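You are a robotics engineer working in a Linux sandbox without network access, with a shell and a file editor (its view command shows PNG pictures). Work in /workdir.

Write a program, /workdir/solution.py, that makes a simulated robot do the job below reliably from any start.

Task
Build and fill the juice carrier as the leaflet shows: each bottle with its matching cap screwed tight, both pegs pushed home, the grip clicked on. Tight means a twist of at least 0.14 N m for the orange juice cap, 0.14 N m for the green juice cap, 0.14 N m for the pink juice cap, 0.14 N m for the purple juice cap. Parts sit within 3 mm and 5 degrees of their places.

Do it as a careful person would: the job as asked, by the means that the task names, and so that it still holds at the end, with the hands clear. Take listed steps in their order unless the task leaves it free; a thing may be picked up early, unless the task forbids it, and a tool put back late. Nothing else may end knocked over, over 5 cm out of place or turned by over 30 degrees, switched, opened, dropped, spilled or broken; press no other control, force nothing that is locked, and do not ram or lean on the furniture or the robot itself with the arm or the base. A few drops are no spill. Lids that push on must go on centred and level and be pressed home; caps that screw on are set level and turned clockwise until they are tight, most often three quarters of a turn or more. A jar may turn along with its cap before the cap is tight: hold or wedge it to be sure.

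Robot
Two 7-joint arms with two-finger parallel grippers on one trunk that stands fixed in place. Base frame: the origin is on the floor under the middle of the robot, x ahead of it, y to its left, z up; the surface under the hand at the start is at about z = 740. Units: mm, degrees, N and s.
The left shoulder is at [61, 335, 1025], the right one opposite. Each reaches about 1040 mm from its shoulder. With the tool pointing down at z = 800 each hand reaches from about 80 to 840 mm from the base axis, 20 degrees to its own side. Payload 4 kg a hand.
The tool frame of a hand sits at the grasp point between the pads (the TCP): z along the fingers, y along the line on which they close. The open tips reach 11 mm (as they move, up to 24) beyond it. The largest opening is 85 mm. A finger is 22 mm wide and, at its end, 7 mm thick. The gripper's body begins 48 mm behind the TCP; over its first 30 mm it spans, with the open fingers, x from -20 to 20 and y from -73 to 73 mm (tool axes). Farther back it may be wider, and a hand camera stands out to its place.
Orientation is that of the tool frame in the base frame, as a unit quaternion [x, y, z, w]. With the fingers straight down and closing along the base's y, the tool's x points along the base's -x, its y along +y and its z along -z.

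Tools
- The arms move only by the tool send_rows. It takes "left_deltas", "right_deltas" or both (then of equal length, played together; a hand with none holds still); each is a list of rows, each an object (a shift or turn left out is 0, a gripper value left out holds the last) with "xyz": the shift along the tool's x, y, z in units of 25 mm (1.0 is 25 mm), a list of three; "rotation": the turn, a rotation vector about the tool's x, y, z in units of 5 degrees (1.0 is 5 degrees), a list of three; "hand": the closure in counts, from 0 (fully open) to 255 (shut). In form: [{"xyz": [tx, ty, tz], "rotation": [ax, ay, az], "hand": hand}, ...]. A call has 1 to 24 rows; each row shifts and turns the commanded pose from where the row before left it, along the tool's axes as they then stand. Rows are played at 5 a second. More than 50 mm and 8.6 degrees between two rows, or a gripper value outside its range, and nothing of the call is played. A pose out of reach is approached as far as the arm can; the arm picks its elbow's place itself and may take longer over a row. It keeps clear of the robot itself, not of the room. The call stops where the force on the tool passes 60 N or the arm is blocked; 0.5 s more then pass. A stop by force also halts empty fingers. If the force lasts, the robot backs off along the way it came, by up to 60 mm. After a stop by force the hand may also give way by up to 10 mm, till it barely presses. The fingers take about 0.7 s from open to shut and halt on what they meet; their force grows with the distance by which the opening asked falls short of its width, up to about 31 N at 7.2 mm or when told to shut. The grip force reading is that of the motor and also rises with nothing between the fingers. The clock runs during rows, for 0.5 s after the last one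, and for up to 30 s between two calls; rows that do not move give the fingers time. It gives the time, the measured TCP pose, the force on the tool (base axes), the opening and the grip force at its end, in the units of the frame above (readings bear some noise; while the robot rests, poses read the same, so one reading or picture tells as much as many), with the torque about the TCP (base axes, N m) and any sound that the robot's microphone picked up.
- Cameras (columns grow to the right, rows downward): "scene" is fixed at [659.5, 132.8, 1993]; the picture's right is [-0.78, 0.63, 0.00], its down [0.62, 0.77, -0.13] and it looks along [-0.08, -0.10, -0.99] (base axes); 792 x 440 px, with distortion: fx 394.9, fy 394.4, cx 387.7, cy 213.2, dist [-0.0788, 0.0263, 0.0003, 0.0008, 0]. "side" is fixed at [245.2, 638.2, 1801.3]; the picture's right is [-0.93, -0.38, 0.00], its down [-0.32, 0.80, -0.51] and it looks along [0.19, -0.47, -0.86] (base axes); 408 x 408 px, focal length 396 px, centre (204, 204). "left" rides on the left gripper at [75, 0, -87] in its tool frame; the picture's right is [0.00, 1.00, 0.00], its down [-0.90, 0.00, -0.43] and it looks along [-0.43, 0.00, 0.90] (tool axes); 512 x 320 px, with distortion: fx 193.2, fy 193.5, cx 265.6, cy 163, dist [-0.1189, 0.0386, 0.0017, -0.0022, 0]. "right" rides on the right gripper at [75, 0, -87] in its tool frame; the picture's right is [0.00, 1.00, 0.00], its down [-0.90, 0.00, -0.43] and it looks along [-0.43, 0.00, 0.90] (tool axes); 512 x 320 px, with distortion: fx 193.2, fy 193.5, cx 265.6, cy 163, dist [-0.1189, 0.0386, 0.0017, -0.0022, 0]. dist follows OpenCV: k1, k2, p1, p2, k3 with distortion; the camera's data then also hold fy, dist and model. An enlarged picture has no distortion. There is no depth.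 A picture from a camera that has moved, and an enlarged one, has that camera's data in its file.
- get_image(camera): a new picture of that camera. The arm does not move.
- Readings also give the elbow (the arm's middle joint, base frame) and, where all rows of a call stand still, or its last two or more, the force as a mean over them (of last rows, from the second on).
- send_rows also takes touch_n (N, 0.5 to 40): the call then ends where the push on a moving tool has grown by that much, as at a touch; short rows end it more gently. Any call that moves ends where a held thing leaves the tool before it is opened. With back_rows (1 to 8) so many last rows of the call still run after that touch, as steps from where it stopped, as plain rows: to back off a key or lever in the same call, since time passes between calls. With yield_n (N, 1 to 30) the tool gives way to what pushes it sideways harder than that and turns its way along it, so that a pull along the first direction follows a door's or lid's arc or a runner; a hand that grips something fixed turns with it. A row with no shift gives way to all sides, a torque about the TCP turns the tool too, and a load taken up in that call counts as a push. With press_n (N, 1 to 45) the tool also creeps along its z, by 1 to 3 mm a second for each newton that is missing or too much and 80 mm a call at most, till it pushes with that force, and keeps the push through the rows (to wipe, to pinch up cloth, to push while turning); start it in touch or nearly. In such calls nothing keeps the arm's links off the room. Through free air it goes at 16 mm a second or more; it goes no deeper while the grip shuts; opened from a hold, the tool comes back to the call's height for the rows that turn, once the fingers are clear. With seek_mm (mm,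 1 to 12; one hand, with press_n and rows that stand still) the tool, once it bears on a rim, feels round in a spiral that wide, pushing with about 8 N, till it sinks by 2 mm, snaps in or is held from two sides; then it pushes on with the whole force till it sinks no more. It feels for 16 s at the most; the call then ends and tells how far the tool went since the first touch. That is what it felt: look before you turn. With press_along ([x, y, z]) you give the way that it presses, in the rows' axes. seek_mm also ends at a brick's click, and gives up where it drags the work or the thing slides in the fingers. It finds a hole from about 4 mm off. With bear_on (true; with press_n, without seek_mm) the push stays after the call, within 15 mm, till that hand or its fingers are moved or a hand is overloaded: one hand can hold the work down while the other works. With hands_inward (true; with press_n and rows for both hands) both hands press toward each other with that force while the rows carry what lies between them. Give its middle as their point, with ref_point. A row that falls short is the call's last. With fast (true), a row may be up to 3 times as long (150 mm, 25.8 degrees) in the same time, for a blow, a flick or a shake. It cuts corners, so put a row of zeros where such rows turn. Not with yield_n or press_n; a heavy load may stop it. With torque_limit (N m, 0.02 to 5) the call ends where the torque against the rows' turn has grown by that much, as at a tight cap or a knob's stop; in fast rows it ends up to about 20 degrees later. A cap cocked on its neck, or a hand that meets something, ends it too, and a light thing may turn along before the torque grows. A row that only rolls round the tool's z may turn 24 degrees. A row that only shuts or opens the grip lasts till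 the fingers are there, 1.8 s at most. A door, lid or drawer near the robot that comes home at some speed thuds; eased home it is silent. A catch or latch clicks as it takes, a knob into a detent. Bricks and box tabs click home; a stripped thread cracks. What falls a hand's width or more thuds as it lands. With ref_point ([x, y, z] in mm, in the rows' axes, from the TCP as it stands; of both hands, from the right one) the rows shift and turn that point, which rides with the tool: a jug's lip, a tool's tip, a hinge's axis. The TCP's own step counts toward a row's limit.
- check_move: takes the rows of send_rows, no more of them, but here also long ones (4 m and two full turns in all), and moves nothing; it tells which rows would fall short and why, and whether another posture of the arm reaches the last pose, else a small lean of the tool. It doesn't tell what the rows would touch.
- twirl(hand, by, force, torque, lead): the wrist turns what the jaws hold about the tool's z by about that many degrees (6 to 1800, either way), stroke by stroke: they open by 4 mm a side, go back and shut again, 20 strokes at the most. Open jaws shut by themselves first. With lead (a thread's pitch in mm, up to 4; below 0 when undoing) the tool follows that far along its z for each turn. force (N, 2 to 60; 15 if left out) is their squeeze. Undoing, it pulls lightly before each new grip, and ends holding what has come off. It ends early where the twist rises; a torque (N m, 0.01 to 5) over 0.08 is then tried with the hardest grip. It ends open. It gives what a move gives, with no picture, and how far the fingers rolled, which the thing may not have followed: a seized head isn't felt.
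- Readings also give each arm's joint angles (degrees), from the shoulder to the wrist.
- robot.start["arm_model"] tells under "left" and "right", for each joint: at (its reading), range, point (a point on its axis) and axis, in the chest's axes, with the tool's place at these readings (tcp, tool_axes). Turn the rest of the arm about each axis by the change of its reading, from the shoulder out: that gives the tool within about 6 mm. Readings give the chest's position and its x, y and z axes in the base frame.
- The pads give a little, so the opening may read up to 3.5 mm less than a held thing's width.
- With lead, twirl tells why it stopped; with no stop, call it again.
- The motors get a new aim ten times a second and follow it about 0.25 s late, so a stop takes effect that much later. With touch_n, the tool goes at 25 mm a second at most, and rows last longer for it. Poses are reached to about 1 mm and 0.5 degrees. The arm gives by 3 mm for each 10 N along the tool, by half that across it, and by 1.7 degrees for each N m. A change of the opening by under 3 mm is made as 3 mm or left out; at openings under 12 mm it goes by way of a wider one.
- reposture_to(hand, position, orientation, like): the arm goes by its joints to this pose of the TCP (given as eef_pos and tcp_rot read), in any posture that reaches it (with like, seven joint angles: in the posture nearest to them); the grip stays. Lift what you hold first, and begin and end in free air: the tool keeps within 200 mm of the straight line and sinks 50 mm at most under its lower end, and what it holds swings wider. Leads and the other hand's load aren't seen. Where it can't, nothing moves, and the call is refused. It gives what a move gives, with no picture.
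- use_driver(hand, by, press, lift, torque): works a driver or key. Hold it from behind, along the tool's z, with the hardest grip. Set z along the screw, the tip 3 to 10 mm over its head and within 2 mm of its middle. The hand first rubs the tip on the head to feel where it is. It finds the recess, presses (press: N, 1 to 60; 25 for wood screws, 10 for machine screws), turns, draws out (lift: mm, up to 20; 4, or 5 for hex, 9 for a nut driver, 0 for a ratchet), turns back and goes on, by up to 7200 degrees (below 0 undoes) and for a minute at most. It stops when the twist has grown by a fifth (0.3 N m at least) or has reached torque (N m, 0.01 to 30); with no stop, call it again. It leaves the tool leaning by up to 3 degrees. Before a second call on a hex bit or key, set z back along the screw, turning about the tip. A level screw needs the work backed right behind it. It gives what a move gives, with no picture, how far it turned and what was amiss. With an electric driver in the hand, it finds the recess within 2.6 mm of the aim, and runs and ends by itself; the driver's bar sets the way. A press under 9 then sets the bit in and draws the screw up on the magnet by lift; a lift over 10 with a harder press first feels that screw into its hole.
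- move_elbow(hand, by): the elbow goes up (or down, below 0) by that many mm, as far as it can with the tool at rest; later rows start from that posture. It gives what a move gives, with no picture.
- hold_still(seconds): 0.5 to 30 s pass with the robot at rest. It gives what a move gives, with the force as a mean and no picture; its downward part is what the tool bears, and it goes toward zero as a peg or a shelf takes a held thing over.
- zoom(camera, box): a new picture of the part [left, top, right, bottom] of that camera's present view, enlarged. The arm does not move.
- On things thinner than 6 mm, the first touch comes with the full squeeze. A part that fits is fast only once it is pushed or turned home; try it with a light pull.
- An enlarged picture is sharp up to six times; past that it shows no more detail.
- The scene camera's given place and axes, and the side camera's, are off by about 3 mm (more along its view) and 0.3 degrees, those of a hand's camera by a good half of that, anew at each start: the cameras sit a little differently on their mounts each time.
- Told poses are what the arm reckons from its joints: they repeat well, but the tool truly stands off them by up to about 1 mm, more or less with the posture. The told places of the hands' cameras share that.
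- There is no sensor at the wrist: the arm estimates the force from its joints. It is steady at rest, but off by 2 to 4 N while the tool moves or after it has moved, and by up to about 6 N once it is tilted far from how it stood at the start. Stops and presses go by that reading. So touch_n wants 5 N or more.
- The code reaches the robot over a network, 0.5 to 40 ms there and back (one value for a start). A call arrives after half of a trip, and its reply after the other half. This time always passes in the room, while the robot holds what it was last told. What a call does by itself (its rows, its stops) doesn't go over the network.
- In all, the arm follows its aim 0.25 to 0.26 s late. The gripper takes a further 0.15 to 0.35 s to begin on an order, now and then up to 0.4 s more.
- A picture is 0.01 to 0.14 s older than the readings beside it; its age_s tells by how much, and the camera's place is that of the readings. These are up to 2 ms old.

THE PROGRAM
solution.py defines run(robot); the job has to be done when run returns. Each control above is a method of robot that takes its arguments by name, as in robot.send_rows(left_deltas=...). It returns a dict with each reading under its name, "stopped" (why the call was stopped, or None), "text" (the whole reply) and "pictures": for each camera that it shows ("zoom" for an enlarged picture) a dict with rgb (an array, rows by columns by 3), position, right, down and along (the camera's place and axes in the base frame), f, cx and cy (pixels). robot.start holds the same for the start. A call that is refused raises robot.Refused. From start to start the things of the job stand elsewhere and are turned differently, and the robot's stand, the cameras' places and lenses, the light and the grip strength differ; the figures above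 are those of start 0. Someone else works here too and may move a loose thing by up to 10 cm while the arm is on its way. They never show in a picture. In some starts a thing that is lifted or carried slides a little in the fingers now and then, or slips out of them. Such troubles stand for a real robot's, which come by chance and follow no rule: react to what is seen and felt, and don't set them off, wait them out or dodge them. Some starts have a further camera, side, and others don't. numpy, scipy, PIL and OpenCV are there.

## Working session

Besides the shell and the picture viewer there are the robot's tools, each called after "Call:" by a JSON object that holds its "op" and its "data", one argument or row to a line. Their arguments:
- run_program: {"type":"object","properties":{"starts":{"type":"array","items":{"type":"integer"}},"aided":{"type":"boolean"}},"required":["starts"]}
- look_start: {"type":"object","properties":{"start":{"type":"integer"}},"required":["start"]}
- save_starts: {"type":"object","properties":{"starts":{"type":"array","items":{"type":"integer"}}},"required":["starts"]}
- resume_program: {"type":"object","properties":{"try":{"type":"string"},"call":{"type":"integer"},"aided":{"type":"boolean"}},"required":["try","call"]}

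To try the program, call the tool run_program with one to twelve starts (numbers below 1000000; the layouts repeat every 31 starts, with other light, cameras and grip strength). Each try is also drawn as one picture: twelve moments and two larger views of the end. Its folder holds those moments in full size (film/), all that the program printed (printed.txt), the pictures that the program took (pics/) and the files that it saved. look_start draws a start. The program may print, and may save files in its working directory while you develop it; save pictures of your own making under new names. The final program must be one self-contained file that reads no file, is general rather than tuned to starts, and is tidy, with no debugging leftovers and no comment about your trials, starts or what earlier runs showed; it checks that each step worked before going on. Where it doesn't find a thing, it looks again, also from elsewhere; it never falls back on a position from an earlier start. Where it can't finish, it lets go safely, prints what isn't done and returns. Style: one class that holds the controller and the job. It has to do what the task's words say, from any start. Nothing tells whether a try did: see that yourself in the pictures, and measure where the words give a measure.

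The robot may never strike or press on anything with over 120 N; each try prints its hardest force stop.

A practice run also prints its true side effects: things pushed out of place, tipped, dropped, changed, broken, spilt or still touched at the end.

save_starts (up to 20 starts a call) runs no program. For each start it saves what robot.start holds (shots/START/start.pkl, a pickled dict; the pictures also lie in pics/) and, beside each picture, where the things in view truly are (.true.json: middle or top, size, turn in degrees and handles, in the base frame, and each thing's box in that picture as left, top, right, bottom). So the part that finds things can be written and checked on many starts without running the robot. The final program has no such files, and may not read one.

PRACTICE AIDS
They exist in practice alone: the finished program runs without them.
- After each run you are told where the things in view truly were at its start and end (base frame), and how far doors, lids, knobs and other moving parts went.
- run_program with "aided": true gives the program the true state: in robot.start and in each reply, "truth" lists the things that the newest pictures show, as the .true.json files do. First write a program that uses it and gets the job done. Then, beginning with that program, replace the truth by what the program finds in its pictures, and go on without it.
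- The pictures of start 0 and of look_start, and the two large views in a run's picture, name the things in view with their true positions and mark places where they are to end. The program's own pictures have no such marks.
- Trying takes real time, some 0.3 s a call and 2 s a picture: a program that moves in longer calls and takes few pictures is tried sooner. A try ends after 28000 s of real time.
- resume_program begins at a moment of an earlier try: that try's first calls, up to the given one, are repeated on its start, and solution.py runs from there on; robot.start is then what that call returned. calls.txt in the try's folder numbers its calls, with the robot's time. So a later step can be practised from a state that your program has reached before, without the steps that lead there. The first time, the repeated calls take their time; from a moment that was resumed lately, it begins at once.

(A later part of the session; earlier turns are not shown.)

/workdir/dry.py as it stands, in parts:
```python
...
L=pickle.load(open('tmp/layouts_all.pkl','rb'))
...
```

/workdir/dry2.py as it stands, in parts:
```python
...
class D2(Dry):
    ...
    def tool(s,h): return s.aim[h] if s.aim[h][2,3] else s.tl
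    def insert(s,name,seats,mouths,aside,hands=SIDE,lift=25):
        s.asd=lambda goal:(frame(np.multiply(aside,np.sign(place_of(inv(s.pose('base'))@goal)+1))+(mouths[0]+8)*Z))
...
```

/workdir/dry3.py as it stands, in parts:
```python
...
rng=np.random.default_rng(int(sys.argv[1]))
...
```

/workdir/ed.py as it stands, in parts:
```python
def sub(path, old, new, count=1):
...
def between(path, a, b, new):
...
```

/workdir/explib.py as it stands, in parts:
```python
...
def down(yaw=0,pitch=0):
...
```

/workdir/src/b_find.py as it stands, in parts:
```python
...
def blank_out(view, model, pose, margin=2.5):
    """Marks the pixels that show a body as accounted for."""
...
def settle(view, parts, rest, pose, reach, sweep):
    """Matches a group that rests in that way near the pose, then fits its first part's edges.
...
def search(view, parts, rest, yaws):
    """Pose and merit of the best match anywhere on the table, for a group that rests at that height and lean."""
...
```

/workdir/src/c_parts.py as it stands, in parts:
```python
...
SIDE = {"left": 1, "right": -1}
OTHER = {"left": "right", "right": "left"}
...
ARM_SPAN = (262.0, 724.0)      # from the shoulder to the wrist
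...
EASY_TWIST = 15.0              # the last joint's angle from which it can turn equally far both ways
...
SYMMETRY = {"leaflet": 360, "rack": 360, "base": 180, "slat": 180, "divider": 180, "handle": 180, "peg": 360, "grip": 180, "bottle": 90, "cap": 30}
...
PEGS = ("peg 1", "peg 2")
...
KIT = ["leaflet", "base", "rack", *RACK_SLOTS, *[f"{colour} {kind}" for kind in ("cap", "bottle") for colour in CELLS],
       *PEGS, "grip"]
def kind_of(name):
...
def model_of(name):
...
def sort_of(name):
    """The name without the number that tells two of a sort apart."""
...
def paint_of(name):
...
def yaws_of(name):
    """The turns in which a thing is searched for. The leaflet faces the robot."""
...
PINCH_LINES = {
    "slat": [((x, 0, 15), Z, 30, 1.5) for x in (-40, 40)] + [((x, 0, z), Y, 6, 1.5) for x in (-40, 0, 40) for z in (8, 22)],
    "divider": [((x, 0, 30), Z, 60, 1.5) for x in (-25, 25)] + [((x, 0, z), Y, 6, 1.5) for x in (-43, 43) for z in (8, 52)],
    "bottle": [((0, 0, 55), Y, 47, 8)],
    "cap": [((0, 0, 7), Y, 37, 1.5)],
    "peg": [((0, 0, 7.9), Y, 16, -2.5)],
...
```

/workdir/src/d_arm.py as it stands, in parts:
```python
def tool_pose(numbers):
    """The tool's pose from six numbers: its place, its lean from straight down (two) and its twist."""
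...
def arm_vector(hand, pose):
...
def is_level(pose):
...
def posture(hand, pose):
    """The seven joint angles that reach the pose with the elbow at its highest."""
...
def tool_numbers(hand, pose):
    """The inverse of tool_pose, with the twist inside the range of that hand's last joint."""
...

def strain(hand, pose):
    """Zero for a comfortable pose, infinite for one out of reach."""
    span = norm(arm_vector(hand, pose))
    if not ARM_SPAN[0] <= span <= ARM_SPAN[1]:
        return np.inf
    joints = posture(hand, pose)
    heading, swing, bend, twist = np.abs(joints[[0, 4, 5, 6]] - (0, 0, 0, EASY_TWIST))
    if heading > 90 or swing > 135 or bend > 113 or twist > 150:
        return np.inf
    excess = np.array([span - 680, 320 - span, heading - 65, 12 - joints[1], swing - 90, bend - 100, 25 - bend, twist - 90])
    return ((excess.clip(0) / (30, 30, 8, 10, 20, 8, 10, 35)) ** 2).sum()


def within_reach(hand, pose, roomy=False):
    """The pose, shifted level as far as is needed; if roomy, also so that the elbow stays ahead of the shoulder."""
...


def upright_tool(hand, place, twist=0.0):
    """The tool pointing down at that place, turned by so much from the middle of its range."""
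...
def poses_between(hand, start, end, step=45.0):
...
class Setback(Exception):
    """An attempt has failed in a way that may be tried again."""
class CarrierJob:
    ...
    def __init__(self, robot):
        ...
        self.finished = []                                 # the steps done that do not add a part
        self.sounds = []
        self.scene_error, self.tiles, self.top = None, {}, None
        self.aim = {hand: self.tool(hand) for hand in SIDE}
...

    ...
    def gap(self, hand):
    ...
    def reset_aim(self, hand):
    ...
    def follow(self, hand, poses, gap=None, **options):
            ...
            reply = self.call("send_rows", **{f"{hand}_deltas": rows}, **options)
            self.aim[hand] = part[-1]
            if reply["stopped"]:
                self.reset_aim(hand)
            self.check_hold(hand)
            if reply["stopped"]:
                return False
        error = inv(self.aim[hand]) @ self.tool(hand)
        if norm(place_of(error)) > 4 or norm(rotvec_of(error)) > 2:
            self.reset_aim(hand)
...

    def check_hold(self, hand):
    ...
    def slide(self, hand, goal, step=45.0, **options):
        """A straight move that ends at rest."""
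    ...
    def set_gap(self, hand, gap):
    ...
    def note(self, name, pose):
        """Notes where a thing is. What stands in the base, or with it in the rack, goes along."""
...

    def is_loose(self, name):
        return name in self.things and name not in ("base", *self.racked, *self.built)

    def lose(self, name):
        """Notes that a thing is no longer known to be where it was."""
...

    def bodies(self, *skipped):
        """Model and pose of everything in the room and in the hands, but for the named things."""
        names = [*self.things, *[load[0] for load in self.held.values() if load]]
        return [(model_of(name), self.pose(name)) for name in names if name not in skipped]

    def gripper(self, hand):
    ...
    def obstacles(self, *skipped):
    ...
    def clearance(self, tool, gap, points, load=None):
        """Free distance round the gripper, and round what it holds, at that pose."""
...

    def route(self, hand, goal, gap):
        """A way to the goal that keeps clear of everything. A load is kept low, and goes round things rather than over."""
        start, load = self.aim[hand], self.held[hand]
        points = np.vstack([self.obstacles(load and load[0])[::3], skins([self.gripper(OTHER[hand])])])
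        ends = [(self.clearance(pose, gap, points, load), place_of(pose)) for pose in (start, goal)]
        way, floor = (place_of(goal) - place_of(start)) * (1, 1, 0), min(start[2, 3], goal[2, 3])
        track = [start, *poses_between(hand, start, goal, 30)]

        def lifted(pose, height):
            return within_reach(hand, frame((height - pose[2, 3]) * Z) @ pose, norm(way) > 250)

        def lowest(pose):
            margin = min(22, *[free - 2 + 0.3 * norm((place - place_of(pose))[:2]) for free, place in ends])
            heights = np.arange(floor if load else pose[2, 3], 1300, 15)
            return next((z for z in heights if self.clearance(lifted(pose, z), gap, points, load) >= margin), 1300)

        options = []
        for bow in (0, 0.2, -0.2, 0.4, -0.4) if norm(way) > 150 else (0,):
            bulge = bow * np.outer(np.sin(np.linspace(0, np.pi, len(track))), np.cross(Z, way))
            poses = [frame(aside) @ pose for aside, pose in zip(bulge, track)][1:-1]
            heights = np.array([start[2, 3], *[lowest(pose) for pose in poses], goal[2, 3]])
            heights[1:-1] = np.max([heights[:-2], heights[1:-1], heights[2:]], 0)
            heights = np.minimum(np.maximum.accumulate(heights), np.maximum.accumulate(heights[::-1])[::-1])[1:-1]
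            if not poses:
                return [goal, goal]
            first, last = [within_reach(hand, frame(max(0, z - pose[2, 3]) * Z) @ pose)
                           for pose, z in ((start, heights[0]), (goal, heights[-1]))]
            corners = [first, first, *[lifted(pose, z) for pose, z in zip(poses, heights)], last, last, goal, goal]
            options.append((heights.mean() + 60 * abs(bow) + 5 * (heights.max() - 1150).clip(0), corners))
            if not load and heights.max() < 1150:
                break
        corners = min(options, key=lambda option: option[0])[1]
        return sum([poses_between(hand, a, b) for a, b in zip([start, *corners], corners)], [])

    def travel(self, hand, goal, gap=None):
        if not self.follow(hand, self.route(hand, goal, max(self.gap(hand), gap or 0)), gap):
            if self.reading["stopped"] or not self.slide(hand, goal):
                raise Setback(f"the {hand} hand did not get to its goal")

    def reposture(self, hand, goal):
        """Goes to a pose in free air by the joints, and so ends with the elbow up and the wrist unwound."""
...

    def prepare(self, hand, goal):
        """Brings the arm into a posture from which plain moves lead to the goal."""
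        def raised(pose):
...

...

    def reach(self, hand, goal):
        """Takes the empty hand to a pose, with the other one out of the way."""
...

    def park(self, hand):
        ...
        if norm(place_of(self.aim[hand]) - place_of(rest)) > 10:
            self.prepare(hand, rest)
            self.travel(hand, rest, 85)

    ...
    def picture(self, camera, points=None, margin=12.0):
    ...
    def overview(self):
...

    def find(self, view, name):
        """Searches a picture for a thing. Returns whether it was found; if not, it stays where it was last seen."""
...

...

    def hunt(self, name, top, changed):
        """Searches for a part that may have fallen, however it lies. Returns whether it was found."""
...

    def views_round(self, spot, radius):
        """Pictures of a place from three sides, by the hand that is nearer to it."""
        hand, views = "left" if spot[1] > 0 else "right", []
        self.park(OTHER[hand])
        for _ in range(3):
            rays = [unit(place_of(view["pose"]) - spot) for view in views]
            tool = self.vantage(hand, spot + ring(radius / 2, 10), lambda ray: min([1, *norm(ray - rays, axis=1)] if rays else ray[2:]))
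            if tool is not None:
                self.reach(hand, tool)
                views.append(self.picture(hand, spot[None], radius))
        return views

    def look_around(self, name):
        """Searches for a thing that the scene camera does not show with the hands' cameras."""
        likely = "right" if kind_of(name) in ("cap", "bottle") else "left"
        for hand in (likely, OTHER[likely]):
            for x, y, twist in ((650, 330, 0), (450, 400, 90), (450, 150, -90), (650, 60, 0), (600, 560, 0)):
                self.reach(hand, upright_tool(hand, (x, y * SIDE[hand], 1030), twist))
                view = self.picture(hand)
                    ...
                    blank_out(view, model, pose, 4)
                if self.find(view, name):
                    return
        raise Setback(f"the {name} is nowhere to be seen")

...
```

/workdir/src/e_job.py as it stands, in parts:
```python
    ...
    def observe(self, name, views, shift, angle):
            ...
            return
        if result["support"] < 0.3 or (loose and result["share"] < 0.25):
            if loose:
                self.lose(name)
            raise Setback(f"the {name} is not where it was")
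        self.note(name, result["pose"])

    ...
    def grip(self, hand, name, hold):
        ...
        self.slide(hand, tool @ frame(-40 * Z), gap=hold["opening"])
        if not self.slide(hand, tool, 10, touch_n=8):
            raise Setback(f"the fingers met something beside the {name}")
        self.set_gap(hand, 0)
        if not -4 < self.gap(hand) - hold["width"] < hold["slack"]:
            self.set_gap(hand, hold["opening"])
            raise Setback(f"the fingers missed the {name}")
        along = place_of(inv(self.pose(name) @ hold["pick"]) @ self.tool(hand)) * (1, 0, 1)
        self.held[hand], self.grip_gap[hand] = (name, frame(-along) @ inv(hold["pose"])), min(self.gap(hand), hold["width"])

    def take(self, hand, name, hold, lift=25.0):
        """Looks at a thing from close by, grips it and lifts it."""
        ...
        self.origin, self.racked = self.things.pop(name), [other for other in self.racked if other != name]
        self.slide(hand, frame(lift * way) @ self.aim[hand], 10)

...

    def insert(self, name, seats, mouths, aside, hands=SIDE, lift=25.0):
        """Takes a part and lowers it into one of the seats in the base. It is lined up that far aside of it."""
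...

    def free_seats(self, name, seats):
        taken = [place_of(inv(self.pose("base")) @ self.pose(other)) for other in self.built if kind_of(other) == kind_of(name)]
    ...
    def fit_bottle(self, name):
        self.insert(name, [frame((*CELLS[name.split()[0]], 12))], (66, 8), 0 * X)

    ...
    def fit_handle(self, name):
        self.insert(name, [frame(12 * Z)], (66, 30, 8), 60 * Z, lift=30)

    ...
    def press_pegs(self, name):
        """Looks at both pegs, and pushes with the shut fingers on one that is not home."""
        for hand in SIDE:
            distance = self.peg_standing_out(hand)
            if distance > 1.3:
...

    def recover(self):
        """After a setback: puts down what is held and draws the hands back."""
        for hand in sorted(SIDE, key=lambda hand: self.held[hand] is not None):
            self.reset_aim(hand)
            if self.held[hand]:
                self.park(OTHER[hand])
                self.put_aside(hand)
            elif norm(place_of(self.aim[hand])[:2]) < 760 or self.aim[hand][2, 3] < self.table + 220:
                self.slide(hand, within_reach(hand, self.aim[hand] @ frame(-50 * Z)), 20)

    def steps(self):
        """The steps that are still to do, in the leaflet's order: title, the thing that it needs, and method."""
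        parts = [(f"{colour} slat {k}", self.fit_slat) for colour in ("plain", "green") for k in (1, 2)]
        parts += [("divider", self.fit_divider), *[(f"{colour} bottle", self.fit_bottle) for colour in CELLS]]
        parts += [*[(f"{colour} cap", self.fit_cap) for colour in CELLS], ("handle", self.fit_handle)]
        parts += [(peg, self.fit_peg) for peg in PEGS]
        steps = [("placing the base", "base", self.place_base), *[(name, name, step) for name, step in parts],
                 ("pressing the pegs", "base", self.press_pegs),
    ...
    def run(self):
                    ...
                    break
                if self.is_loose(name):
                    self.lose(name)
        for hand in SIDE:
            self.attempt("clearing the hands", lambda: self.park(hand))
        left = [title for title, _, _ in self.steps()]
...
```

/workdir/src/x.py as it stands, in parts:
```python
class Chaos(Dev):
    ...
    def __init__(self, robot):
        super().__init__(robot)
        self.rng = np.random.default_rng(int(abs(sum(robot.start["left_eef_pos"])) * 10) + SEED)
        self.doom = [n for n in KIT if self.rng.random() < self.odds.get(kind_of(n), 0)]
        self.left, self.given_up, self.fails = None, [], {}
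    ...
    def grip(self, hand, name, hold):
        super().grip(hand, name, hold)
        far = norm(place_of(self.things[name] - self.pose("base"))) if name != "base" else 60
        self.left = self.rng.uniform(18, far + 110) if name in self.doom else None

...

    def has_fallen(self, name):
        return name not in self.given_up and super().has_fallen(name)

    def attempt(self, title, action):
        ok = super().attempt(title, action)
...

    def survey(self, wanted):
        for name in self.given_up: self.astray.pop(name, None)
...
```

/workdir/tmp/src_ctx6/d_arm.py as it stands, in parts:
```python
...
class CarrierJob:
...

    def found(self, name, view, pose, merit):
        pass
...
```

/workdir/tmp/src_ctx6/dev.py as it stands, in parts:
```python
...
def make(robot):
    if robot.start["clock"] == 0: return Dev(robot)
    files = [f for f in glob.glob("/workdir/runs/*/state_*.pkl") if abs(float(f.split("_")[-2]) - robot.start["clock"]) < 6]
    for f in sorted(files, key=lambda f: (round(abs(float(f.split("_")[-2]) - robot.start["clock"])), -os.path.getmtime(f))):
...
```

```bash
cd /workdir; mkdir -p tmp/src_ctx7 && cp src/* tmp/src_ctx7/; cat > tmp/e1.py <<'EOF'
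import sys; sys.path.insert(0,'/workdir')
from ed import *
A='src/d_arm.py'; J='src/e_job.py'
between(A,'def strain(hand, pose):','def within_reach','''def strain(hand, pose):
    """Zero for a comfortable pose, infinite for one out of reach or with the wrist at the trunk."""
    arm, joints = arm_vector(hand, pose), posture(hand, pose)
    span, ahead = norm(arm), arm[0] + max(0, SIDE[hand] * arm[1])
    heading, sway, bend, twist = np.abs(joints[[0, 4, 5, 6]] - (0, 0, 0, EASY_TWIST))
    if not ARM_SPAN[0] - 1 < span < ARM_SPAN[1] + 1 or ahead < 110 or heading > 90 or sway > 135 or bend > 113 or twist > 150:
        return np.inf
    excess = np.array([span - 680, 320 - span, 170 - ahead, heading - 65, 12 - joints[1], sway - 90, bend - 100,
                       25 - bend, twist - 90])
    return ((excess.clip(0) / (30, 30, 25, 8, 10, 20, 8, 10, 35)) ** 2).sum()


''')
sub(A,'''            self.aim[hand] = part[-1]
            if reply["stopped"]:
                self.reset_aim(hand)
            self.check_hold(hand)
            if reply["stopped"]:
                return False
''','''            self.aim[hand] = part[-1]
            ended = reply["stopped"] or (first + 24 < len(poses) and "out of reach" in reply["text"])
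            if ended:
                self.reset_aim(hand)
            self.check_hold(hand)
            if ended:
                return False
''')
between(A,'    def route(self, hand, goal, gap):','    def reposture(','''    def route(self, hand, goal, gap):
        """A way to the goal that suits the arm and keeps clear of everything. A load goes round things rather than over."""
        start, load = self.aim[hand], self.held[hand]
        points = np.vstack([self.obstacles(load and load[0])[::3], skins([self.gripper(OTHER[hand])])])
        ends = [(self.clearance(pose, gap, points, load), place_of(pose)) for pose in (start, goal)]
        way, floor = (place_of(goal) - place_of(start)) * (1, 1, 0), min(start[2, 3], goal[2, 3])
        track = np.array([tool_numbers(hand, pose) for pose in poses_between(hand, start, goal, 30)[:-1]])
        if not len(track):
            return [goal, goal]
        arch = np.sin(np.linspace(0, np.pi, len(track) + 2))[1:-1, None]

        def lifted(pose, height):
            return within_reach(hand, frame((height - pose[2, 3]) * Z) @ pose, norm(way) > 250)

        def lowest(pose):
            margin = min(22, *[free - 2 + 0.3 * norm((place - place_of(pose))[:2]) for free, place in ends])
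            heights = np.arange(floor if load else pose[2, 3], 1300, 15)
            return next((z for z in heights if self.clearance(lifted(pose, z), gap, points, load) >= margin), 1300)

        def option(bow, righting):
            """Cost and corners of a way that bows aside, and on which the tool's lean lessens by that share."""
            numbers = track + arch * (bow * np.r_[np.cross(Z, way), 0, 0, 0] - righting * track * (0, 0, 0, 1, 1, 0))
            poses = [tool_pose(row) for row in numbers]
            heights = np.array([start[2, 3], *[lowest(pose) for pose in poses], goal[2, 3]])
            heights[1:-1] = np.max([heights[:-2], heights[1:-1], heights[2:]], 0)
            heights = np.minimum(np.maximum.accumulate(heights), np.maximum.accumulate(heights[::-1])[::-1])[1:-1]
            first, last = [within_reach(hand, frame(max(0, z - pose[2, 3]) * Z) @ pose)
                           for pose, z in ((start, heights[0]), (goal, heights[-1]))]
            corners = [first, first, *[lifted(pose, z) for pose, z in zip(poses, heights)], last, last, goal, goal]
            worst = min(30, max(strain(hand, pose) for pose in corners))
            cost = (heights.mean() - floor) * (1 if load else 0.2) + 5 * max(0, heights.max() - 1150)
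            return cost + 25 * max(0, worst - 2), corners

        least, corners = np.inf, None
        bows = (0, 0.2, -0.2, 0.4, -0.4, 0.6, -0.6) if norm(way) > 150 else (0,)
        rightings = (0,) if is_level(start) or is_level(goal) else (0, 1)
        for extra, *kind in sorted((60 * abs(bow) + 30 * righting, bow, righting) for bow in bows for righting in rightings):
            cost, found = option(*kind) if extra < least else (np.inf, None)
            if cost + extra < least:
                least, corners = cost + extra, found
        return sum([poses_between(hand, a, b) for a, b in zip([start, *corners], corners)], [])

    def travel(self, hand, goal, gap=None):
        """Goes to the goal round everything. Where the arm falls short, it tries once more from a fresh posture."""
        for fresh in (False, True):
            if fresh:
                self.unwind(hand)
            if self.follow(hand, self.route(hand, goal, max(self.gap(hand), gap or 0)), gap):
                return
            if self.reading["stopped"]:
                break
            if norm(place_of(goal - self.aim[hand])) < 12 and self.slide(hand, goal):
                return
            if is_level(goal):
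                break
        raise Setback(f"the {hand} hand did not get to its goal")

''')
between(A,'    def prepare(self, hand, goal):','    def reach(','''    def raised(self, hand, pose):
        return within_reach(hand, frame(((1140 if self.held[hand] else 1090) - pose[2, 3]) * Z) @ pose, True)

    def unwind(self, hand):
        """Rises into free air and ends there in an easy posture, with the tool pointing down."""
        self.slide(hand, self.raised(hand, self.aim[hand]))
        x, y, z = place_of(self.aim[hand])
        self.reposture(hand, self.raised(hand, upright_tool(hand, (max(x, 300), y, z))))

    def prepare(self, hand, goal):
        """Brings the arm into a posture from which plain moves lead to the goal."""
        joints, best = np.array(self.reading[f"{hand}_joint angles"]), posture(hand, self.tool(hand))
        if joints[1] < 0 or np.abs(joints - best).max() > 100 or is_level(self.aim[hand]):
            self.unwind(hand)
        if is_level(goal):
            self.travel(hand, self.raised(hand, upright_tool(hand, place_of(goal) - 100 * goal[:3, 2])))
            self.reposture(hand, self.raised(hand, goal))

''')
sub(A,'''            self.prepare(hand, rest)
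            self.travel(hand, rest, 85)''','''            self.prepare(hand, rest)
            self.travel(hand, rest, None if self.held[hand] else 85)''')
between(A,'    def find(self, view, name):','    def hunt(','''    def find(self, view, name, least, anywhere=True):
        """Looks for a thing where it was, or anywhere in the picture. Returns whether it was found with that merit."""
        old, group = self.things.get(name), self.group(name)
        parts = [(model_of(other), paint_of(other), np.eye(4) if other == name else inv(old) @ self.things[other])
                 for other in group]
        rest = {**view, "vacant": view["vacant"].copy()}
        for other, pose in self.things.items():
            if other != name and sort_of(other) == sort_of(name):
                blank_out(rest, model_of(other), pose)
        pose, merit = settle(rest, parts, old, old, 8, 3) if self.is_known(name) else (None, -1)
        if anywhere and (pose is None or (abs(old[2, 3] - self.table) < 4 and not self.has_fallen(name))):
            elsewhere = search(rest, parts, frame(self.table * Z), yaws_of(name if len(group) == 1 else "rack"))
            pose, merit = elsewhere if elsewhere[1] > merit + 0.1 else (pose, merit)
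        self.found(name, view, pose, merit, anywhere)
        if merit < max(least, 0.45 if name == "grip" else 0):          # shadows have the grip's colour
            return False
        if old is not None:
            period = SYMMETRY[kind_of(name)]
            pose = about(place_of(pose), frame(yaw=period * round(yaw_of(old @ inv(pose)) / period))) @ pose
        if old is None or norm(place_of(pose) - place_of(old)) > 6 or norm(rotvec_of(inv(old) @ pose)) > 15:
            self.note(name, pose)
        for model, _, place in parts:
            blank_out(view, model, pose @ place)
        return True

    def survey(self, wanted):
        """Finds everything on the table anew, as things may have been moved. The wanted thing has to be found."""
        view = self.overview()
        changed = norm(view["tones"] - (self.top or view)["tones"], axis=2) > 0.2
        self.top = view
        names = [name for name in KIT if name not in (*self.built, *self.racked, *self.astray, *self.loads())]
        for name in [name for name in names if not self.find(view, name, 0.55, anywhere=False)]:
            self.find(view, name, 0.25)
        for name in ("base", "rack", *self.astray, wanted):
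            if not self.is_known(name) and name not in self.loads():
                least = 0.55 if name in self.astray else 0.25
                if not (name in self.astray and self.hunt(name, view, changed) or self.find(view, name, least)):
                    self.look_around(name, least)
                self.astray.pop(name, None)

''')
sub(A,'''    def look_around(self, name):''','''    def look_around(self, name, least):''')
sub(A,'''                if self.find(view, name):
                    return''','''                if self.find(view, name, least):
                    return''')
sub(A,'''    def is_loose(self, name):''','''    def loads(self):
        return [load[0] for load in self.held.values() if load]

    def is_known(self, name):
        return name in self.things and self.things[name][2, 3] > self.table - 50

    def has_fallen(self, name):
        return self.is_loose(name) and kind_of(name) in PINCH_LINES and self.pose(name)[2, 2] < 0.994

    def is_loose(self, name):''')
sub(J,'''    def has_fallen(self, name):
        return self.is_loose(name) and kind_of(name) in PINCH_LINES and self.pose(name)[2, 2] < 0.994

''','')
sub(A,'''        names = [*self.things, *[load[0] for load in self.held.values() if load]]
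        return [(model_of(name), self.pose(name)) for name in names if name not in skipped]''','''        return [(model_of(name), self.pose(name)) for name in (*self.things, *self.loads()) if name not in skipped]''')
between(A,'    def views_round(','    def look_around(','''    def views_round(self, spot, radius):
        """Pictures of a place from three sides, by the hand that is nearer to it. The sides differ from time to time."""
        hand, views, rays = "left" if spot[1] > 0 else "right", [], []
        first = unit(np.r_[self.rng.uniform(-0.7, 0.7, 2), 1])

        def worth(ray):
            return np.prod(np.linalg.svd([*rays, ray])[1]) if rays else ray @ first

        self.park(OTHER[hand])
        for _ in range(3):
            tool = self.vantage(hand, spot + ring(radius / 2, 10), worth)
            if tool is not None:
                self.reach(hand, tool)
                views.append(self.picture(hand, spot[None], radius))
                rays.append(unit(place_of(views[-1]["pose"]) - spot))
        return views

''')
sub(A,'''        self.sounds = []
''','''        self.sounds, self.rng = [], np.random.default_rng(0)
''')

# job
sub(J,'''        if result["support"] < 0.3 or (loose and result["share"] < 0.25):
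            if loose:
                self.lose(name)
            raise Setback(f"the {name} is not where it was")
''','''        if result["support"] < 0.3 or (loose and result["share"] < 0.25):
            self.doubt(name)
            raise Setback(f"the {name} is not where it was")
''')
sub(J,'''        if not self.slide(hand, tool, 10, touch_n=8):
            raise Setback(f"the fingers met something beside the {name}")''','''        if not self.slide(hand, tool, 10, touch_n=8):
            self.doubt(name)
            raise Setback(f"the fingers met something beside the {name}")''')
sub(J,'''            self.set_gap(hand, hold["opening"])
            raise Setback(f"the fingers missed the {name}")''','''            self.set_gap(hand, hold["opening"])
            self.doubt(name)
            raise Setback(f"the fingers missed the {name}")''')
sub(A,'''    def bodies(self, *skipped):''','''    def doubt(self, name):
        """Has a loose thing searched for anew, as it may have been knocked over."""
        if self.is_loose(name):
            self.lose(name)

    def bodies(self, *skipped):''')
sub(J,'''                if self.is_loose(name):
                    self.lose(name)
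        for hand in SIDE:
            self.attempt("clearing''','''        for hand in SIDE:
            self.attempt("clearing''')
between(J,'    def recover(self):','    def steps(self):','''    def recover(self):
        """After a setback: draws the hands back, and puts down what is held."""
        for hand, load in sorted(self.held.items(), key=lambda item: item[1] is not None):
            self.reset_aim(hand)
            way = -50 * self.aim[hand][:3, 2]
            if load:
                way = 35 * self.pose(load[0])[:3, 0] if load[0] in PEGS else 80 * Z
            if self.aim[hand][2, 3] < self.table + 250:
                self.slide(hand, within_reach(hand, frame(way) @ self.aim[hand]), 10, touch_n=15)
        for hand in SIDE:
            if self.held[hand]:
                self.park(OTHER[hand])
                if self.loads()[0] not in ("base", "handle") and not self.astray:
                    self.survey("base")
                self.put_aside(hand)

''')
between(J,'    def insert(self, name,','    def free_seats(','''    def insert(self, name, seats, mouths, aside, slant=0.0):
        """Takes a part and lowers it into one of the seats in the base.

        It is lined up that far aside of the seat. With a slant it goes in foot outward, along the outer walls.
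        """
        hand, hold, goal = self.plan(name, self.seats(name, *seats), mouths[0] + 8)
        seat = inv(self.pose("base")) @ goal
        outward = np.sign(place_of(seat) + 1)
        chute = moved(seat, frame(place_of(seat)), slant * np.r_[0.75 * outward[:2], 0, np.cross(outward, Z)])
        above = chute @ frame((mouths[0] + 8) * Z)
        if is_level(goal @ hold["pose"]):
            self.inspect(hand, "base", upright_tool(hand, place_of(self.pose("base")) + 200 * Z))
        self.take(hand, name, hold)
        for _ in range(3):
            self.line_up(hand, ["base"], frame(aside * outward) @ above)
            self.carry(hand, self.pose("base") @ above)
            if self.feed(hand, self.pose("base") @ chute, mouths):
                break
            self.slide(hand, self.pose("base") @ above @ inv(self.held[hand][1]), 15)
        else:
            raise Setback(f"the {name} does not go in")
        if slant:
            self.slide(hand, self.aim[hand] @ self.held[hand][1] @ inv(chute) @ seat @ inv(self.held[hand][1]), 3)
        self.let_go(hand, hold["width"] + 8, 70)
        self.confirm(hand, name, seat)

''')
sub(J,'''(66, 8), 0 * X)''','''(66, 8), 0 * X, slant=3)''')
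sub(J,''', 60 * Z, lift=30)''',''', 60 * Z)''')
sub(J,'''    def take(self, hand, name, hold, lift=25.0):''','''    def take(self, hand, name, hold):''')
sub(J,'''        self.slide(hand, frame(lift * way) @ self.aim[hand], 10)''','''        self.slide(hand, frame((30 if name == "handle" else 25) * way) @ self.aim[hand], 10)''')
D='src/dev.py'
between(D,'    def found(','    def survey(','''    def found(self, name, view, pose, merit, anywhere):
        old = self.things.get(name)
        if pose is None: return
        d = 999 if old is None else norm(place_of(old) - place_of(pose))
        self.finds.append(f"{'?' * anywhere}{name[:2]}{name.split()[-1][0]} {merit:.2f}" + (f" AT {place_of(pose).round().astype(int).tolist()} {yaw_of(pose):.0f} d{d:.0f}" if d > 6 else ""))

''')
Xp='src/x.py'
sub(Xp,'''        super().grip(hand, name, hold)
        far = norm(place_of(self.things[name] - self.pose("base"))) if name != "base" else 60
        self.left = self.rng.uniform(18, far + 110) if name in self.doom else None''','''        far = norm(place_of(self.pose(name) - self.pose("base"))) if name != "base" else 60
        super().grip(hand, name, hold)
        self.left = 12 + far * self.dice.uniform(0, 1) ** 2.5 if name in self.doom and name in self.things else None''')
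sub(Xp,'self.rng = np','self.dice = np')
sub(Xp,'if self.rng.random()','if self.dice.random()')
EOF
python3 tmp/e1.py && ./build.sh dev.py x.py && cat mos.py | head -30; cat dry3.py
```

```text
ok 1.3
import pickle,glob,numpy as np,cv2,geo
from solution import *
def mosaics():
    out={}
    for f in sorted(glob.glob('runs/0*_start*/top.pkl')):
        out.setdefault(int(f.split('start')[1].split('/')[0]),f)
    return dict(sorted(out.items()))
def load(f):
    d=pickle.load(open(f,'rb')); v=d['view']
    v=as_view(v)
    return v,d['truth']
def true_things(truth):
    things={}
    d=next(t for t in truth if t["name"]=="cross divider")
    rack=things["rack"]=frame((*d["centre"][:2],TABLE),d["yaw"])
    for name,y in RACK_SLOTS.items(): things[name]=rack@frame((0,y,12))
    k=0
    for t in truth:
        if t["name"]=="locking peg": k+=1; things[f"peg {k}"]=true_pose(t)
        elif t["name"] in TRUE and TRUE[t["name"]] not in things: things[TRUE[t["name"]]]=true_pose(t)
    return things
from dry import *
class D3(Dry):
    def gap(s,h): return s.gaps[h]
    def tool(s,h): return s.aim[h]
    def take(s,hand,name,hold):
        s.held[hand]=(name,inv(hold['pose'])); s.gaps={hand:hold['width']}; s.aim[hand]=s.things.pop(name)@hold['pose']
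        s.log.append(f"take {hand} c{s.last[0]:.1f} {tool_numbers(hand,s.aim[hand]).round()} low {lowest_point(s.aim[hand],hold['width'])-740:.1f}")
    def hand_over(s,giver):
        pose,hold=s.meeting(giver); name,h=s.held[giver]; o=OTHER[giver]
        s.log.append(f"meet {tool_numbers(giver,pose@inv(h)).round()} {strain(giver,pose@inv(h)):.1f} {tool_numbers(o,pose@hold['pose']).round()} {strain(o,pose@hold['pose']):.1f}")
        s.held={giver:None,o:(name,inv(hold['pose']))}; s.aim[o]=pose@hold['pose']; s.gaps={o:6}
    def set_down(s,hand,goal):
        s.things[s.held[hand][0]]=goal; s.log.append(f"down {place_of(goal).round()} {strain(hand,goal@inv(s.held[hand][1])):.1f}"); s.held[hand]=None
    def relocate(s,name,hand,hold,goal):
        s.log.append(f"rel {hand} c{hold['cost']:.1f} {tool_numbers(hand,s.things[name]@hold['pose']).round()} {strain(hand,s.things[name]@hold['pose']):.1f} > {tool_numbers(hand,goal@hold['pose']).round()} {strain(hand,goal@hold['pose']):.1f}"); s.things[name]=goal
rng=np.random.default_rng(int(sys.argv[1]))
for name,rv in [('green slat 1',90*X),('plain slat 1',-90*X),('divider',90*X),('divider',180*X),('pink bottle',90*X),('pink cap',180*X),('pink cap',90*X),('peg 1',90*Y),('grip',90*X),('grip',180*X),('grip',90*Y)]:
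    j=D3(L[int(sys.argv[1])]); j.place_base('base'); j.log=[]; j.origin=None
    j.racked=[n for n in j.racked if n!=name]; m=model_of(name)
    pts=cKDTree(j.obstacles(name)[:,:2])
    while True:
        p=rng.uniform((330,-400),(720,400))
        if pts.query(p)[0]>norm(m['bounds'][1]-m['middle'])+5: break
    P=frame((*p,0),rng.uniform(0,360))@turn(rv)@frame(-m['middle'],0); P=frame((740-apply(P,m['corners'])[:,2].min())*Z)@P
    j.things[name]=max(same_poses(name,P),key=lambda q:q[2,2]); t=time.time()
    try:
        for _ in range(3):
            if j.has_fallen(name): j.turn_up(name)
    except Setback as e: j.log.append('!! '+str(e))
    print(name,rv,p.round(),f"{time.time()-t:.0f}s",*j.log,sep='\n    ' if 0 else ' | ',flush=True)
```

```bash
cd /workdir; sed -i 's/aside,hands=SIDE,lift=25/aside,slant=0/' dry.py dry2.py
cat > dry4.py <<'EOF'
"""routes with loads over whole layouts: worst strain, lowest clearance"""
from dry import *
class D4(Dry):
    def gap(s,h): return s.gaps[h]
    def tool(s,h): return s.aim[h] if s.aim[h][2,3] else s.tl
    def insert(s,name,seats,mouths,aside,slant=0):
        s.asd=lambda goal:(frame(np.multiply(aside,np.sign(place_of(inv(s.pose('base'))@goal)+1))+(mouths[0]+8)*Z))
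        s.do(name,s.seats(name,*seats),mouths[0]+8)
    def check(s,name,hand,hold,up):
        o=OTHER[hand]; s.gaps={hand:85,o:85}
        s.aim={h:upright_tool(h,(260,730*SIDE[h],1000)) for h in SIDE}
        pre=within_reach(hand,s.pose(name)@hold['pick']@frame(-85*Z))
        out=[]
        if not is_level(pre):
            t=time.time(); r0=s.route(hand,pre,85); w=max(strain(hand,p) for p in r0)
            if w>6: out.append(f"in {w:.0f}/{strain(hand,pre):.0f}")
        s.gaps[hand]=hold['width']; s.aim[hand]=frame(25*Z)@s.pose(name)@hold['pick']
        s.held[hand]=(name,inv(hold['pose'])); old=s.things.pop(name)
        t=time.time(); rt=s.route(hand,up@hold['pose'],hold['width']); t1=time.time()-t
        zs=np.array([apply(p@inv(hold['pose']),model_of(name)['corners'])[:,2].min()-740 for p in rt])
        w=max(strain(hand,p) for p in rt); e=max(strain(hand,rt[0]),strain(hand,rt[-1]))
        if w>6 or zs.max()>200 or t1>3 or 'peg' in name: out.append(f"carry {w:.0f}/{e:.0f} z{zs.max():.0f} n{len(rt)} {t1:.1f}s")
        s.held[hand]=None; s.things[name]=old
        s.gaps[hand]=85; s.aim[hand]=within_reach(hand,up@hold['pose']@frame(-70*Z))
        if not is_level(pre):
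            r1=s.route(hand,upright_tool(hand,(260,730*SIDE[hand],1000)),85); w=max(strain(hand,p) for p in r1)
            if w>6: out.append(f"out {w:.0f}/{strain(hand,s.aim[hand]):.0f}")
        s.aim={h:np.eye(4) for h in SIDE}
        if out: s.notes.append(f"{name}({hand[0]}) "+' '.join(out))
    def relocate(s,name,hand,hold,goal):
        if hand: s.check(name,hand,hold,frame(20*Z)@goal)
        super().relocate(name,hand,hold,goal)
    def do(s,name,goals,rise,hands=SIDE):
        hand,hold,goal=s.plan(name,goals,rise,hands)
        k=kind_of(name); B=s.pose('base')
        if k=='cap': up=goal@frame(27*Z-40*hold['pose'][:3,0])
        elif k=='peg': up=goal@frame(22*X)
        elif k=='grip': up=goal@frame((0,25,24))
        else: up=B@s.asd(goal)@inv(B)@goal
        s.check(name,hand,hold,up)
        s.things[name]=goal; s.built.append(name); s.racked=[n for n in s.racked if n!=name]
def one(k):
    j=D4(L[k]); j.notes=[]; t=time.time()
    for _,name,step in j.steps():
        if name in j.things:
            try: step(name)
            except Setback as e: j.notes.append(f"!!{e}!!"); del j.things[name]
    return f"{k} {time.time()-t:.0f}s "+'; '.join(j.notes)
if __name__=='__main__':
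    from multiprocessing import Pool
    with Pool(2) as p:
        for s in p.imap(one,[int(a) for a in sys.argv[1:]] or sorted(L)): print(s,flush=True)
EOF
OMP_NUM_THREADS=1 OPENBLAS_NUM_THREADS=1 timeout 560 python3 dry4.py
```

```text
0 18s !!there was no room to grip the handle!!; peg 1(l) carry 0/0 z52 n21 0.0s; peg 2(l) carry 0/0 z25 n12 0.0s; peg 2(r) carry 0/0 z160 n22 2.2s; grip(l) carry 0/0 z207 n23 2.0s
1 18s !!there was no room to grip the handle!!; peg 1(l) carry 0/0 z25 n9 0.0s; peg 1(l) in inf/inf carry 0/0 z52 n21 0.0s; peg 2(r) carry 0/0 z50 n14 0.0s; peg 2(r) carry 0/0 z160 n19 2.2s; grip(r) carry 0/0 z207 n19 1.5s
2 20s !!there was no room to grip the handle!!; peg 1(l) carry 0/0 z25 n14 0.0s; peg 1(l) carry 0/0 z52 n26 0.1s; peg 2(r) carry 0/0 z158 n47 5.3s; grip(l) carry 1/1 z207 n28 1.0s
3 18s !!there was no room to grip the handle!!; peg 1(l) carry 0/0 z25 n14 0.0s; peg 1(r) carry 2/2 z160 n29 2.0s; peg 2(l) carry 0/0 z52 n16 0.0s; grip(l) carry 0/0 z207 n28 1.2s
4 14s !!there was no room to grip the handle!!; peg 1(l) carry 0/0 z52 n21 0.1s; peg 2(l) carry 0/0 z25 n20 0.0s; peg 2(r) carry 0/0 z52 n19 0.5s; grip(l) carry 1/0 z207 n28 1.4s
5 19s !!there was no room to grip the handle!!; peg 1(l) carry 5/5 z60 n41 1.4s; peg 2(l) carry 3/3 z30 n30 0.3s; peg 2(r) carry 0/0 z52 n22 1.3s; grip(l) carry 0/0 z207 n21 1.8s
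6 23s !!there was no room to grip the handle!!; peg 1(l) carry 1/1 z49 n19 0.1s; peg 1(r) carry 0/0 z172 n50 5.1s; peg 2(l) carry 1/1 z52 n42 0.3s; grip(l) carry 0/0 z207 n24 1.3s
7 15s !!there was no room to grip the handle!!; peg 1(l) carry 0/0 z50 n15 0.1s; peg 1(r) carry 0/0 z160 n27 2.2s; peg 2(l) carry 0/0 z52 n17 0.1s; grip(l) carry 0/0 z207 n22 1.5s
8 17s green cap(r) carry 0/0 z160 n26 4.0s; peg 1(l) carry 0/0 z50 n19 0.0s; !!there was no room to grip the handle!!; peg 1(l) in inf/inf carry 0/0 z52 n21 0.1s; peg 2(l) carry 0/0 z25 n15 0.0s; peg 2(r) carry 1/1 z160 n30 2.1s; grip(r) carry 0/0 z207 n16 0.3s
9 18s !!there was no room to grip the handle!!; peg 1(l) carry 2/2 z52 n21 0.2s; peg 2(l) carry 0/0 z25 n18 0.0s; peg 2(r) carry 0/0 z160 n29 2.1s; grip(l) carry 0/0 z207 n30 1.4s
10 18s !!there was no room to grip the handle!!; peg 1(l) carry 0/0 z52 n19 0.0s; peg 2(r) carry 2/2 z128 n46 5.3s; grip(l) carry 0/0 z207 n23 1.5s
11 19s !!there was no room to grip the handle!!; peg 1(l) carry 0/0 z52 n13 0.0s; peg 2(l) carry 0/0 z25 n9 0.0s; peg 2(r) carry 0/0 z158 n49 5.4s; grip(l) carry 0/0 z207 n24 1.1s
12 22s peg 1(l) carry 0/0 z25 n11 0.0s; !!there was no room to grip the handle!!; peg 1(l) carry 1/1 z55 n41 0.3s; peg 2(r) carry 0/0 z158 n43 7.2s; grip(l) carry 0/0 z207 n20 1.8s
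13 21s !!there was no room to grip the handle!!; peg 1(l) carry 0/0 z25 n17 0.0s; peg 1(l) carry 0/0 z52 n17 0.0s; peg 2(l) carry 0/0 z34 n20 0.0s; peg 2(r) carry 1/1 z171 n44 4.8s; grip(l) carry 1/1 z207 n46 2.9s
14 21s !!there was no room to grip the handle!!; peg 1(l) carry 0/0 z50 n16 0.1s; peg 1(l) carry 0/0 z52 n38 0.2s; peg 2(l) carry 0/0 z25 n14 0.0s; peg 2(r) carry 2/0 z158 n45 6.0s; grip(l) carry 0/0 z207 n17 2.4s
15 18s !!there was no room to grip the handle!!; peg 1(l) carry 0/0 z25 n18 0.0s; peg 1(l) carry 1/1 z55 n18 0.1s; peg 2(l) carry 0/0 z25 n9 0.0s; peg 2(r) carry 0/0 z171 n50 5.4s; grip(l) carry 0/0 z207 n26 0.8s
16 25s peg 1(l) carry 1/1 z58 n41 0.6s; peg 2(l) carry 0/0 z35 n23 0.1s; peg 2(r) carry 2/0 z175 n48 7.4s; grip(l) carry 0/0 z220 n31 2.1s
17 20s peg 1(l) carry 0/0 z46 n34 0.1s; !!there was no room to grip the handle!!; peg 1(l) carry 0/0 z52 n19 0.0s; peg 2(l) carry 0/0 z35 n13 0.0s; peg 2(r) carry 1/1 z158 n47 5.0s; grip(l) carry 0/0 z207 n23 1.0s
18 15s !!there was no room to grip the handle!!; peg 1(l) carry 1/0 z25 n16 0.1s; peg 1(r) carry 1/1 z100 n21 1.5s; peg 2(l) carry 0/0 z60 n35 0.3s; grip(r) carry 0/0 z207 n17 1.6s
```

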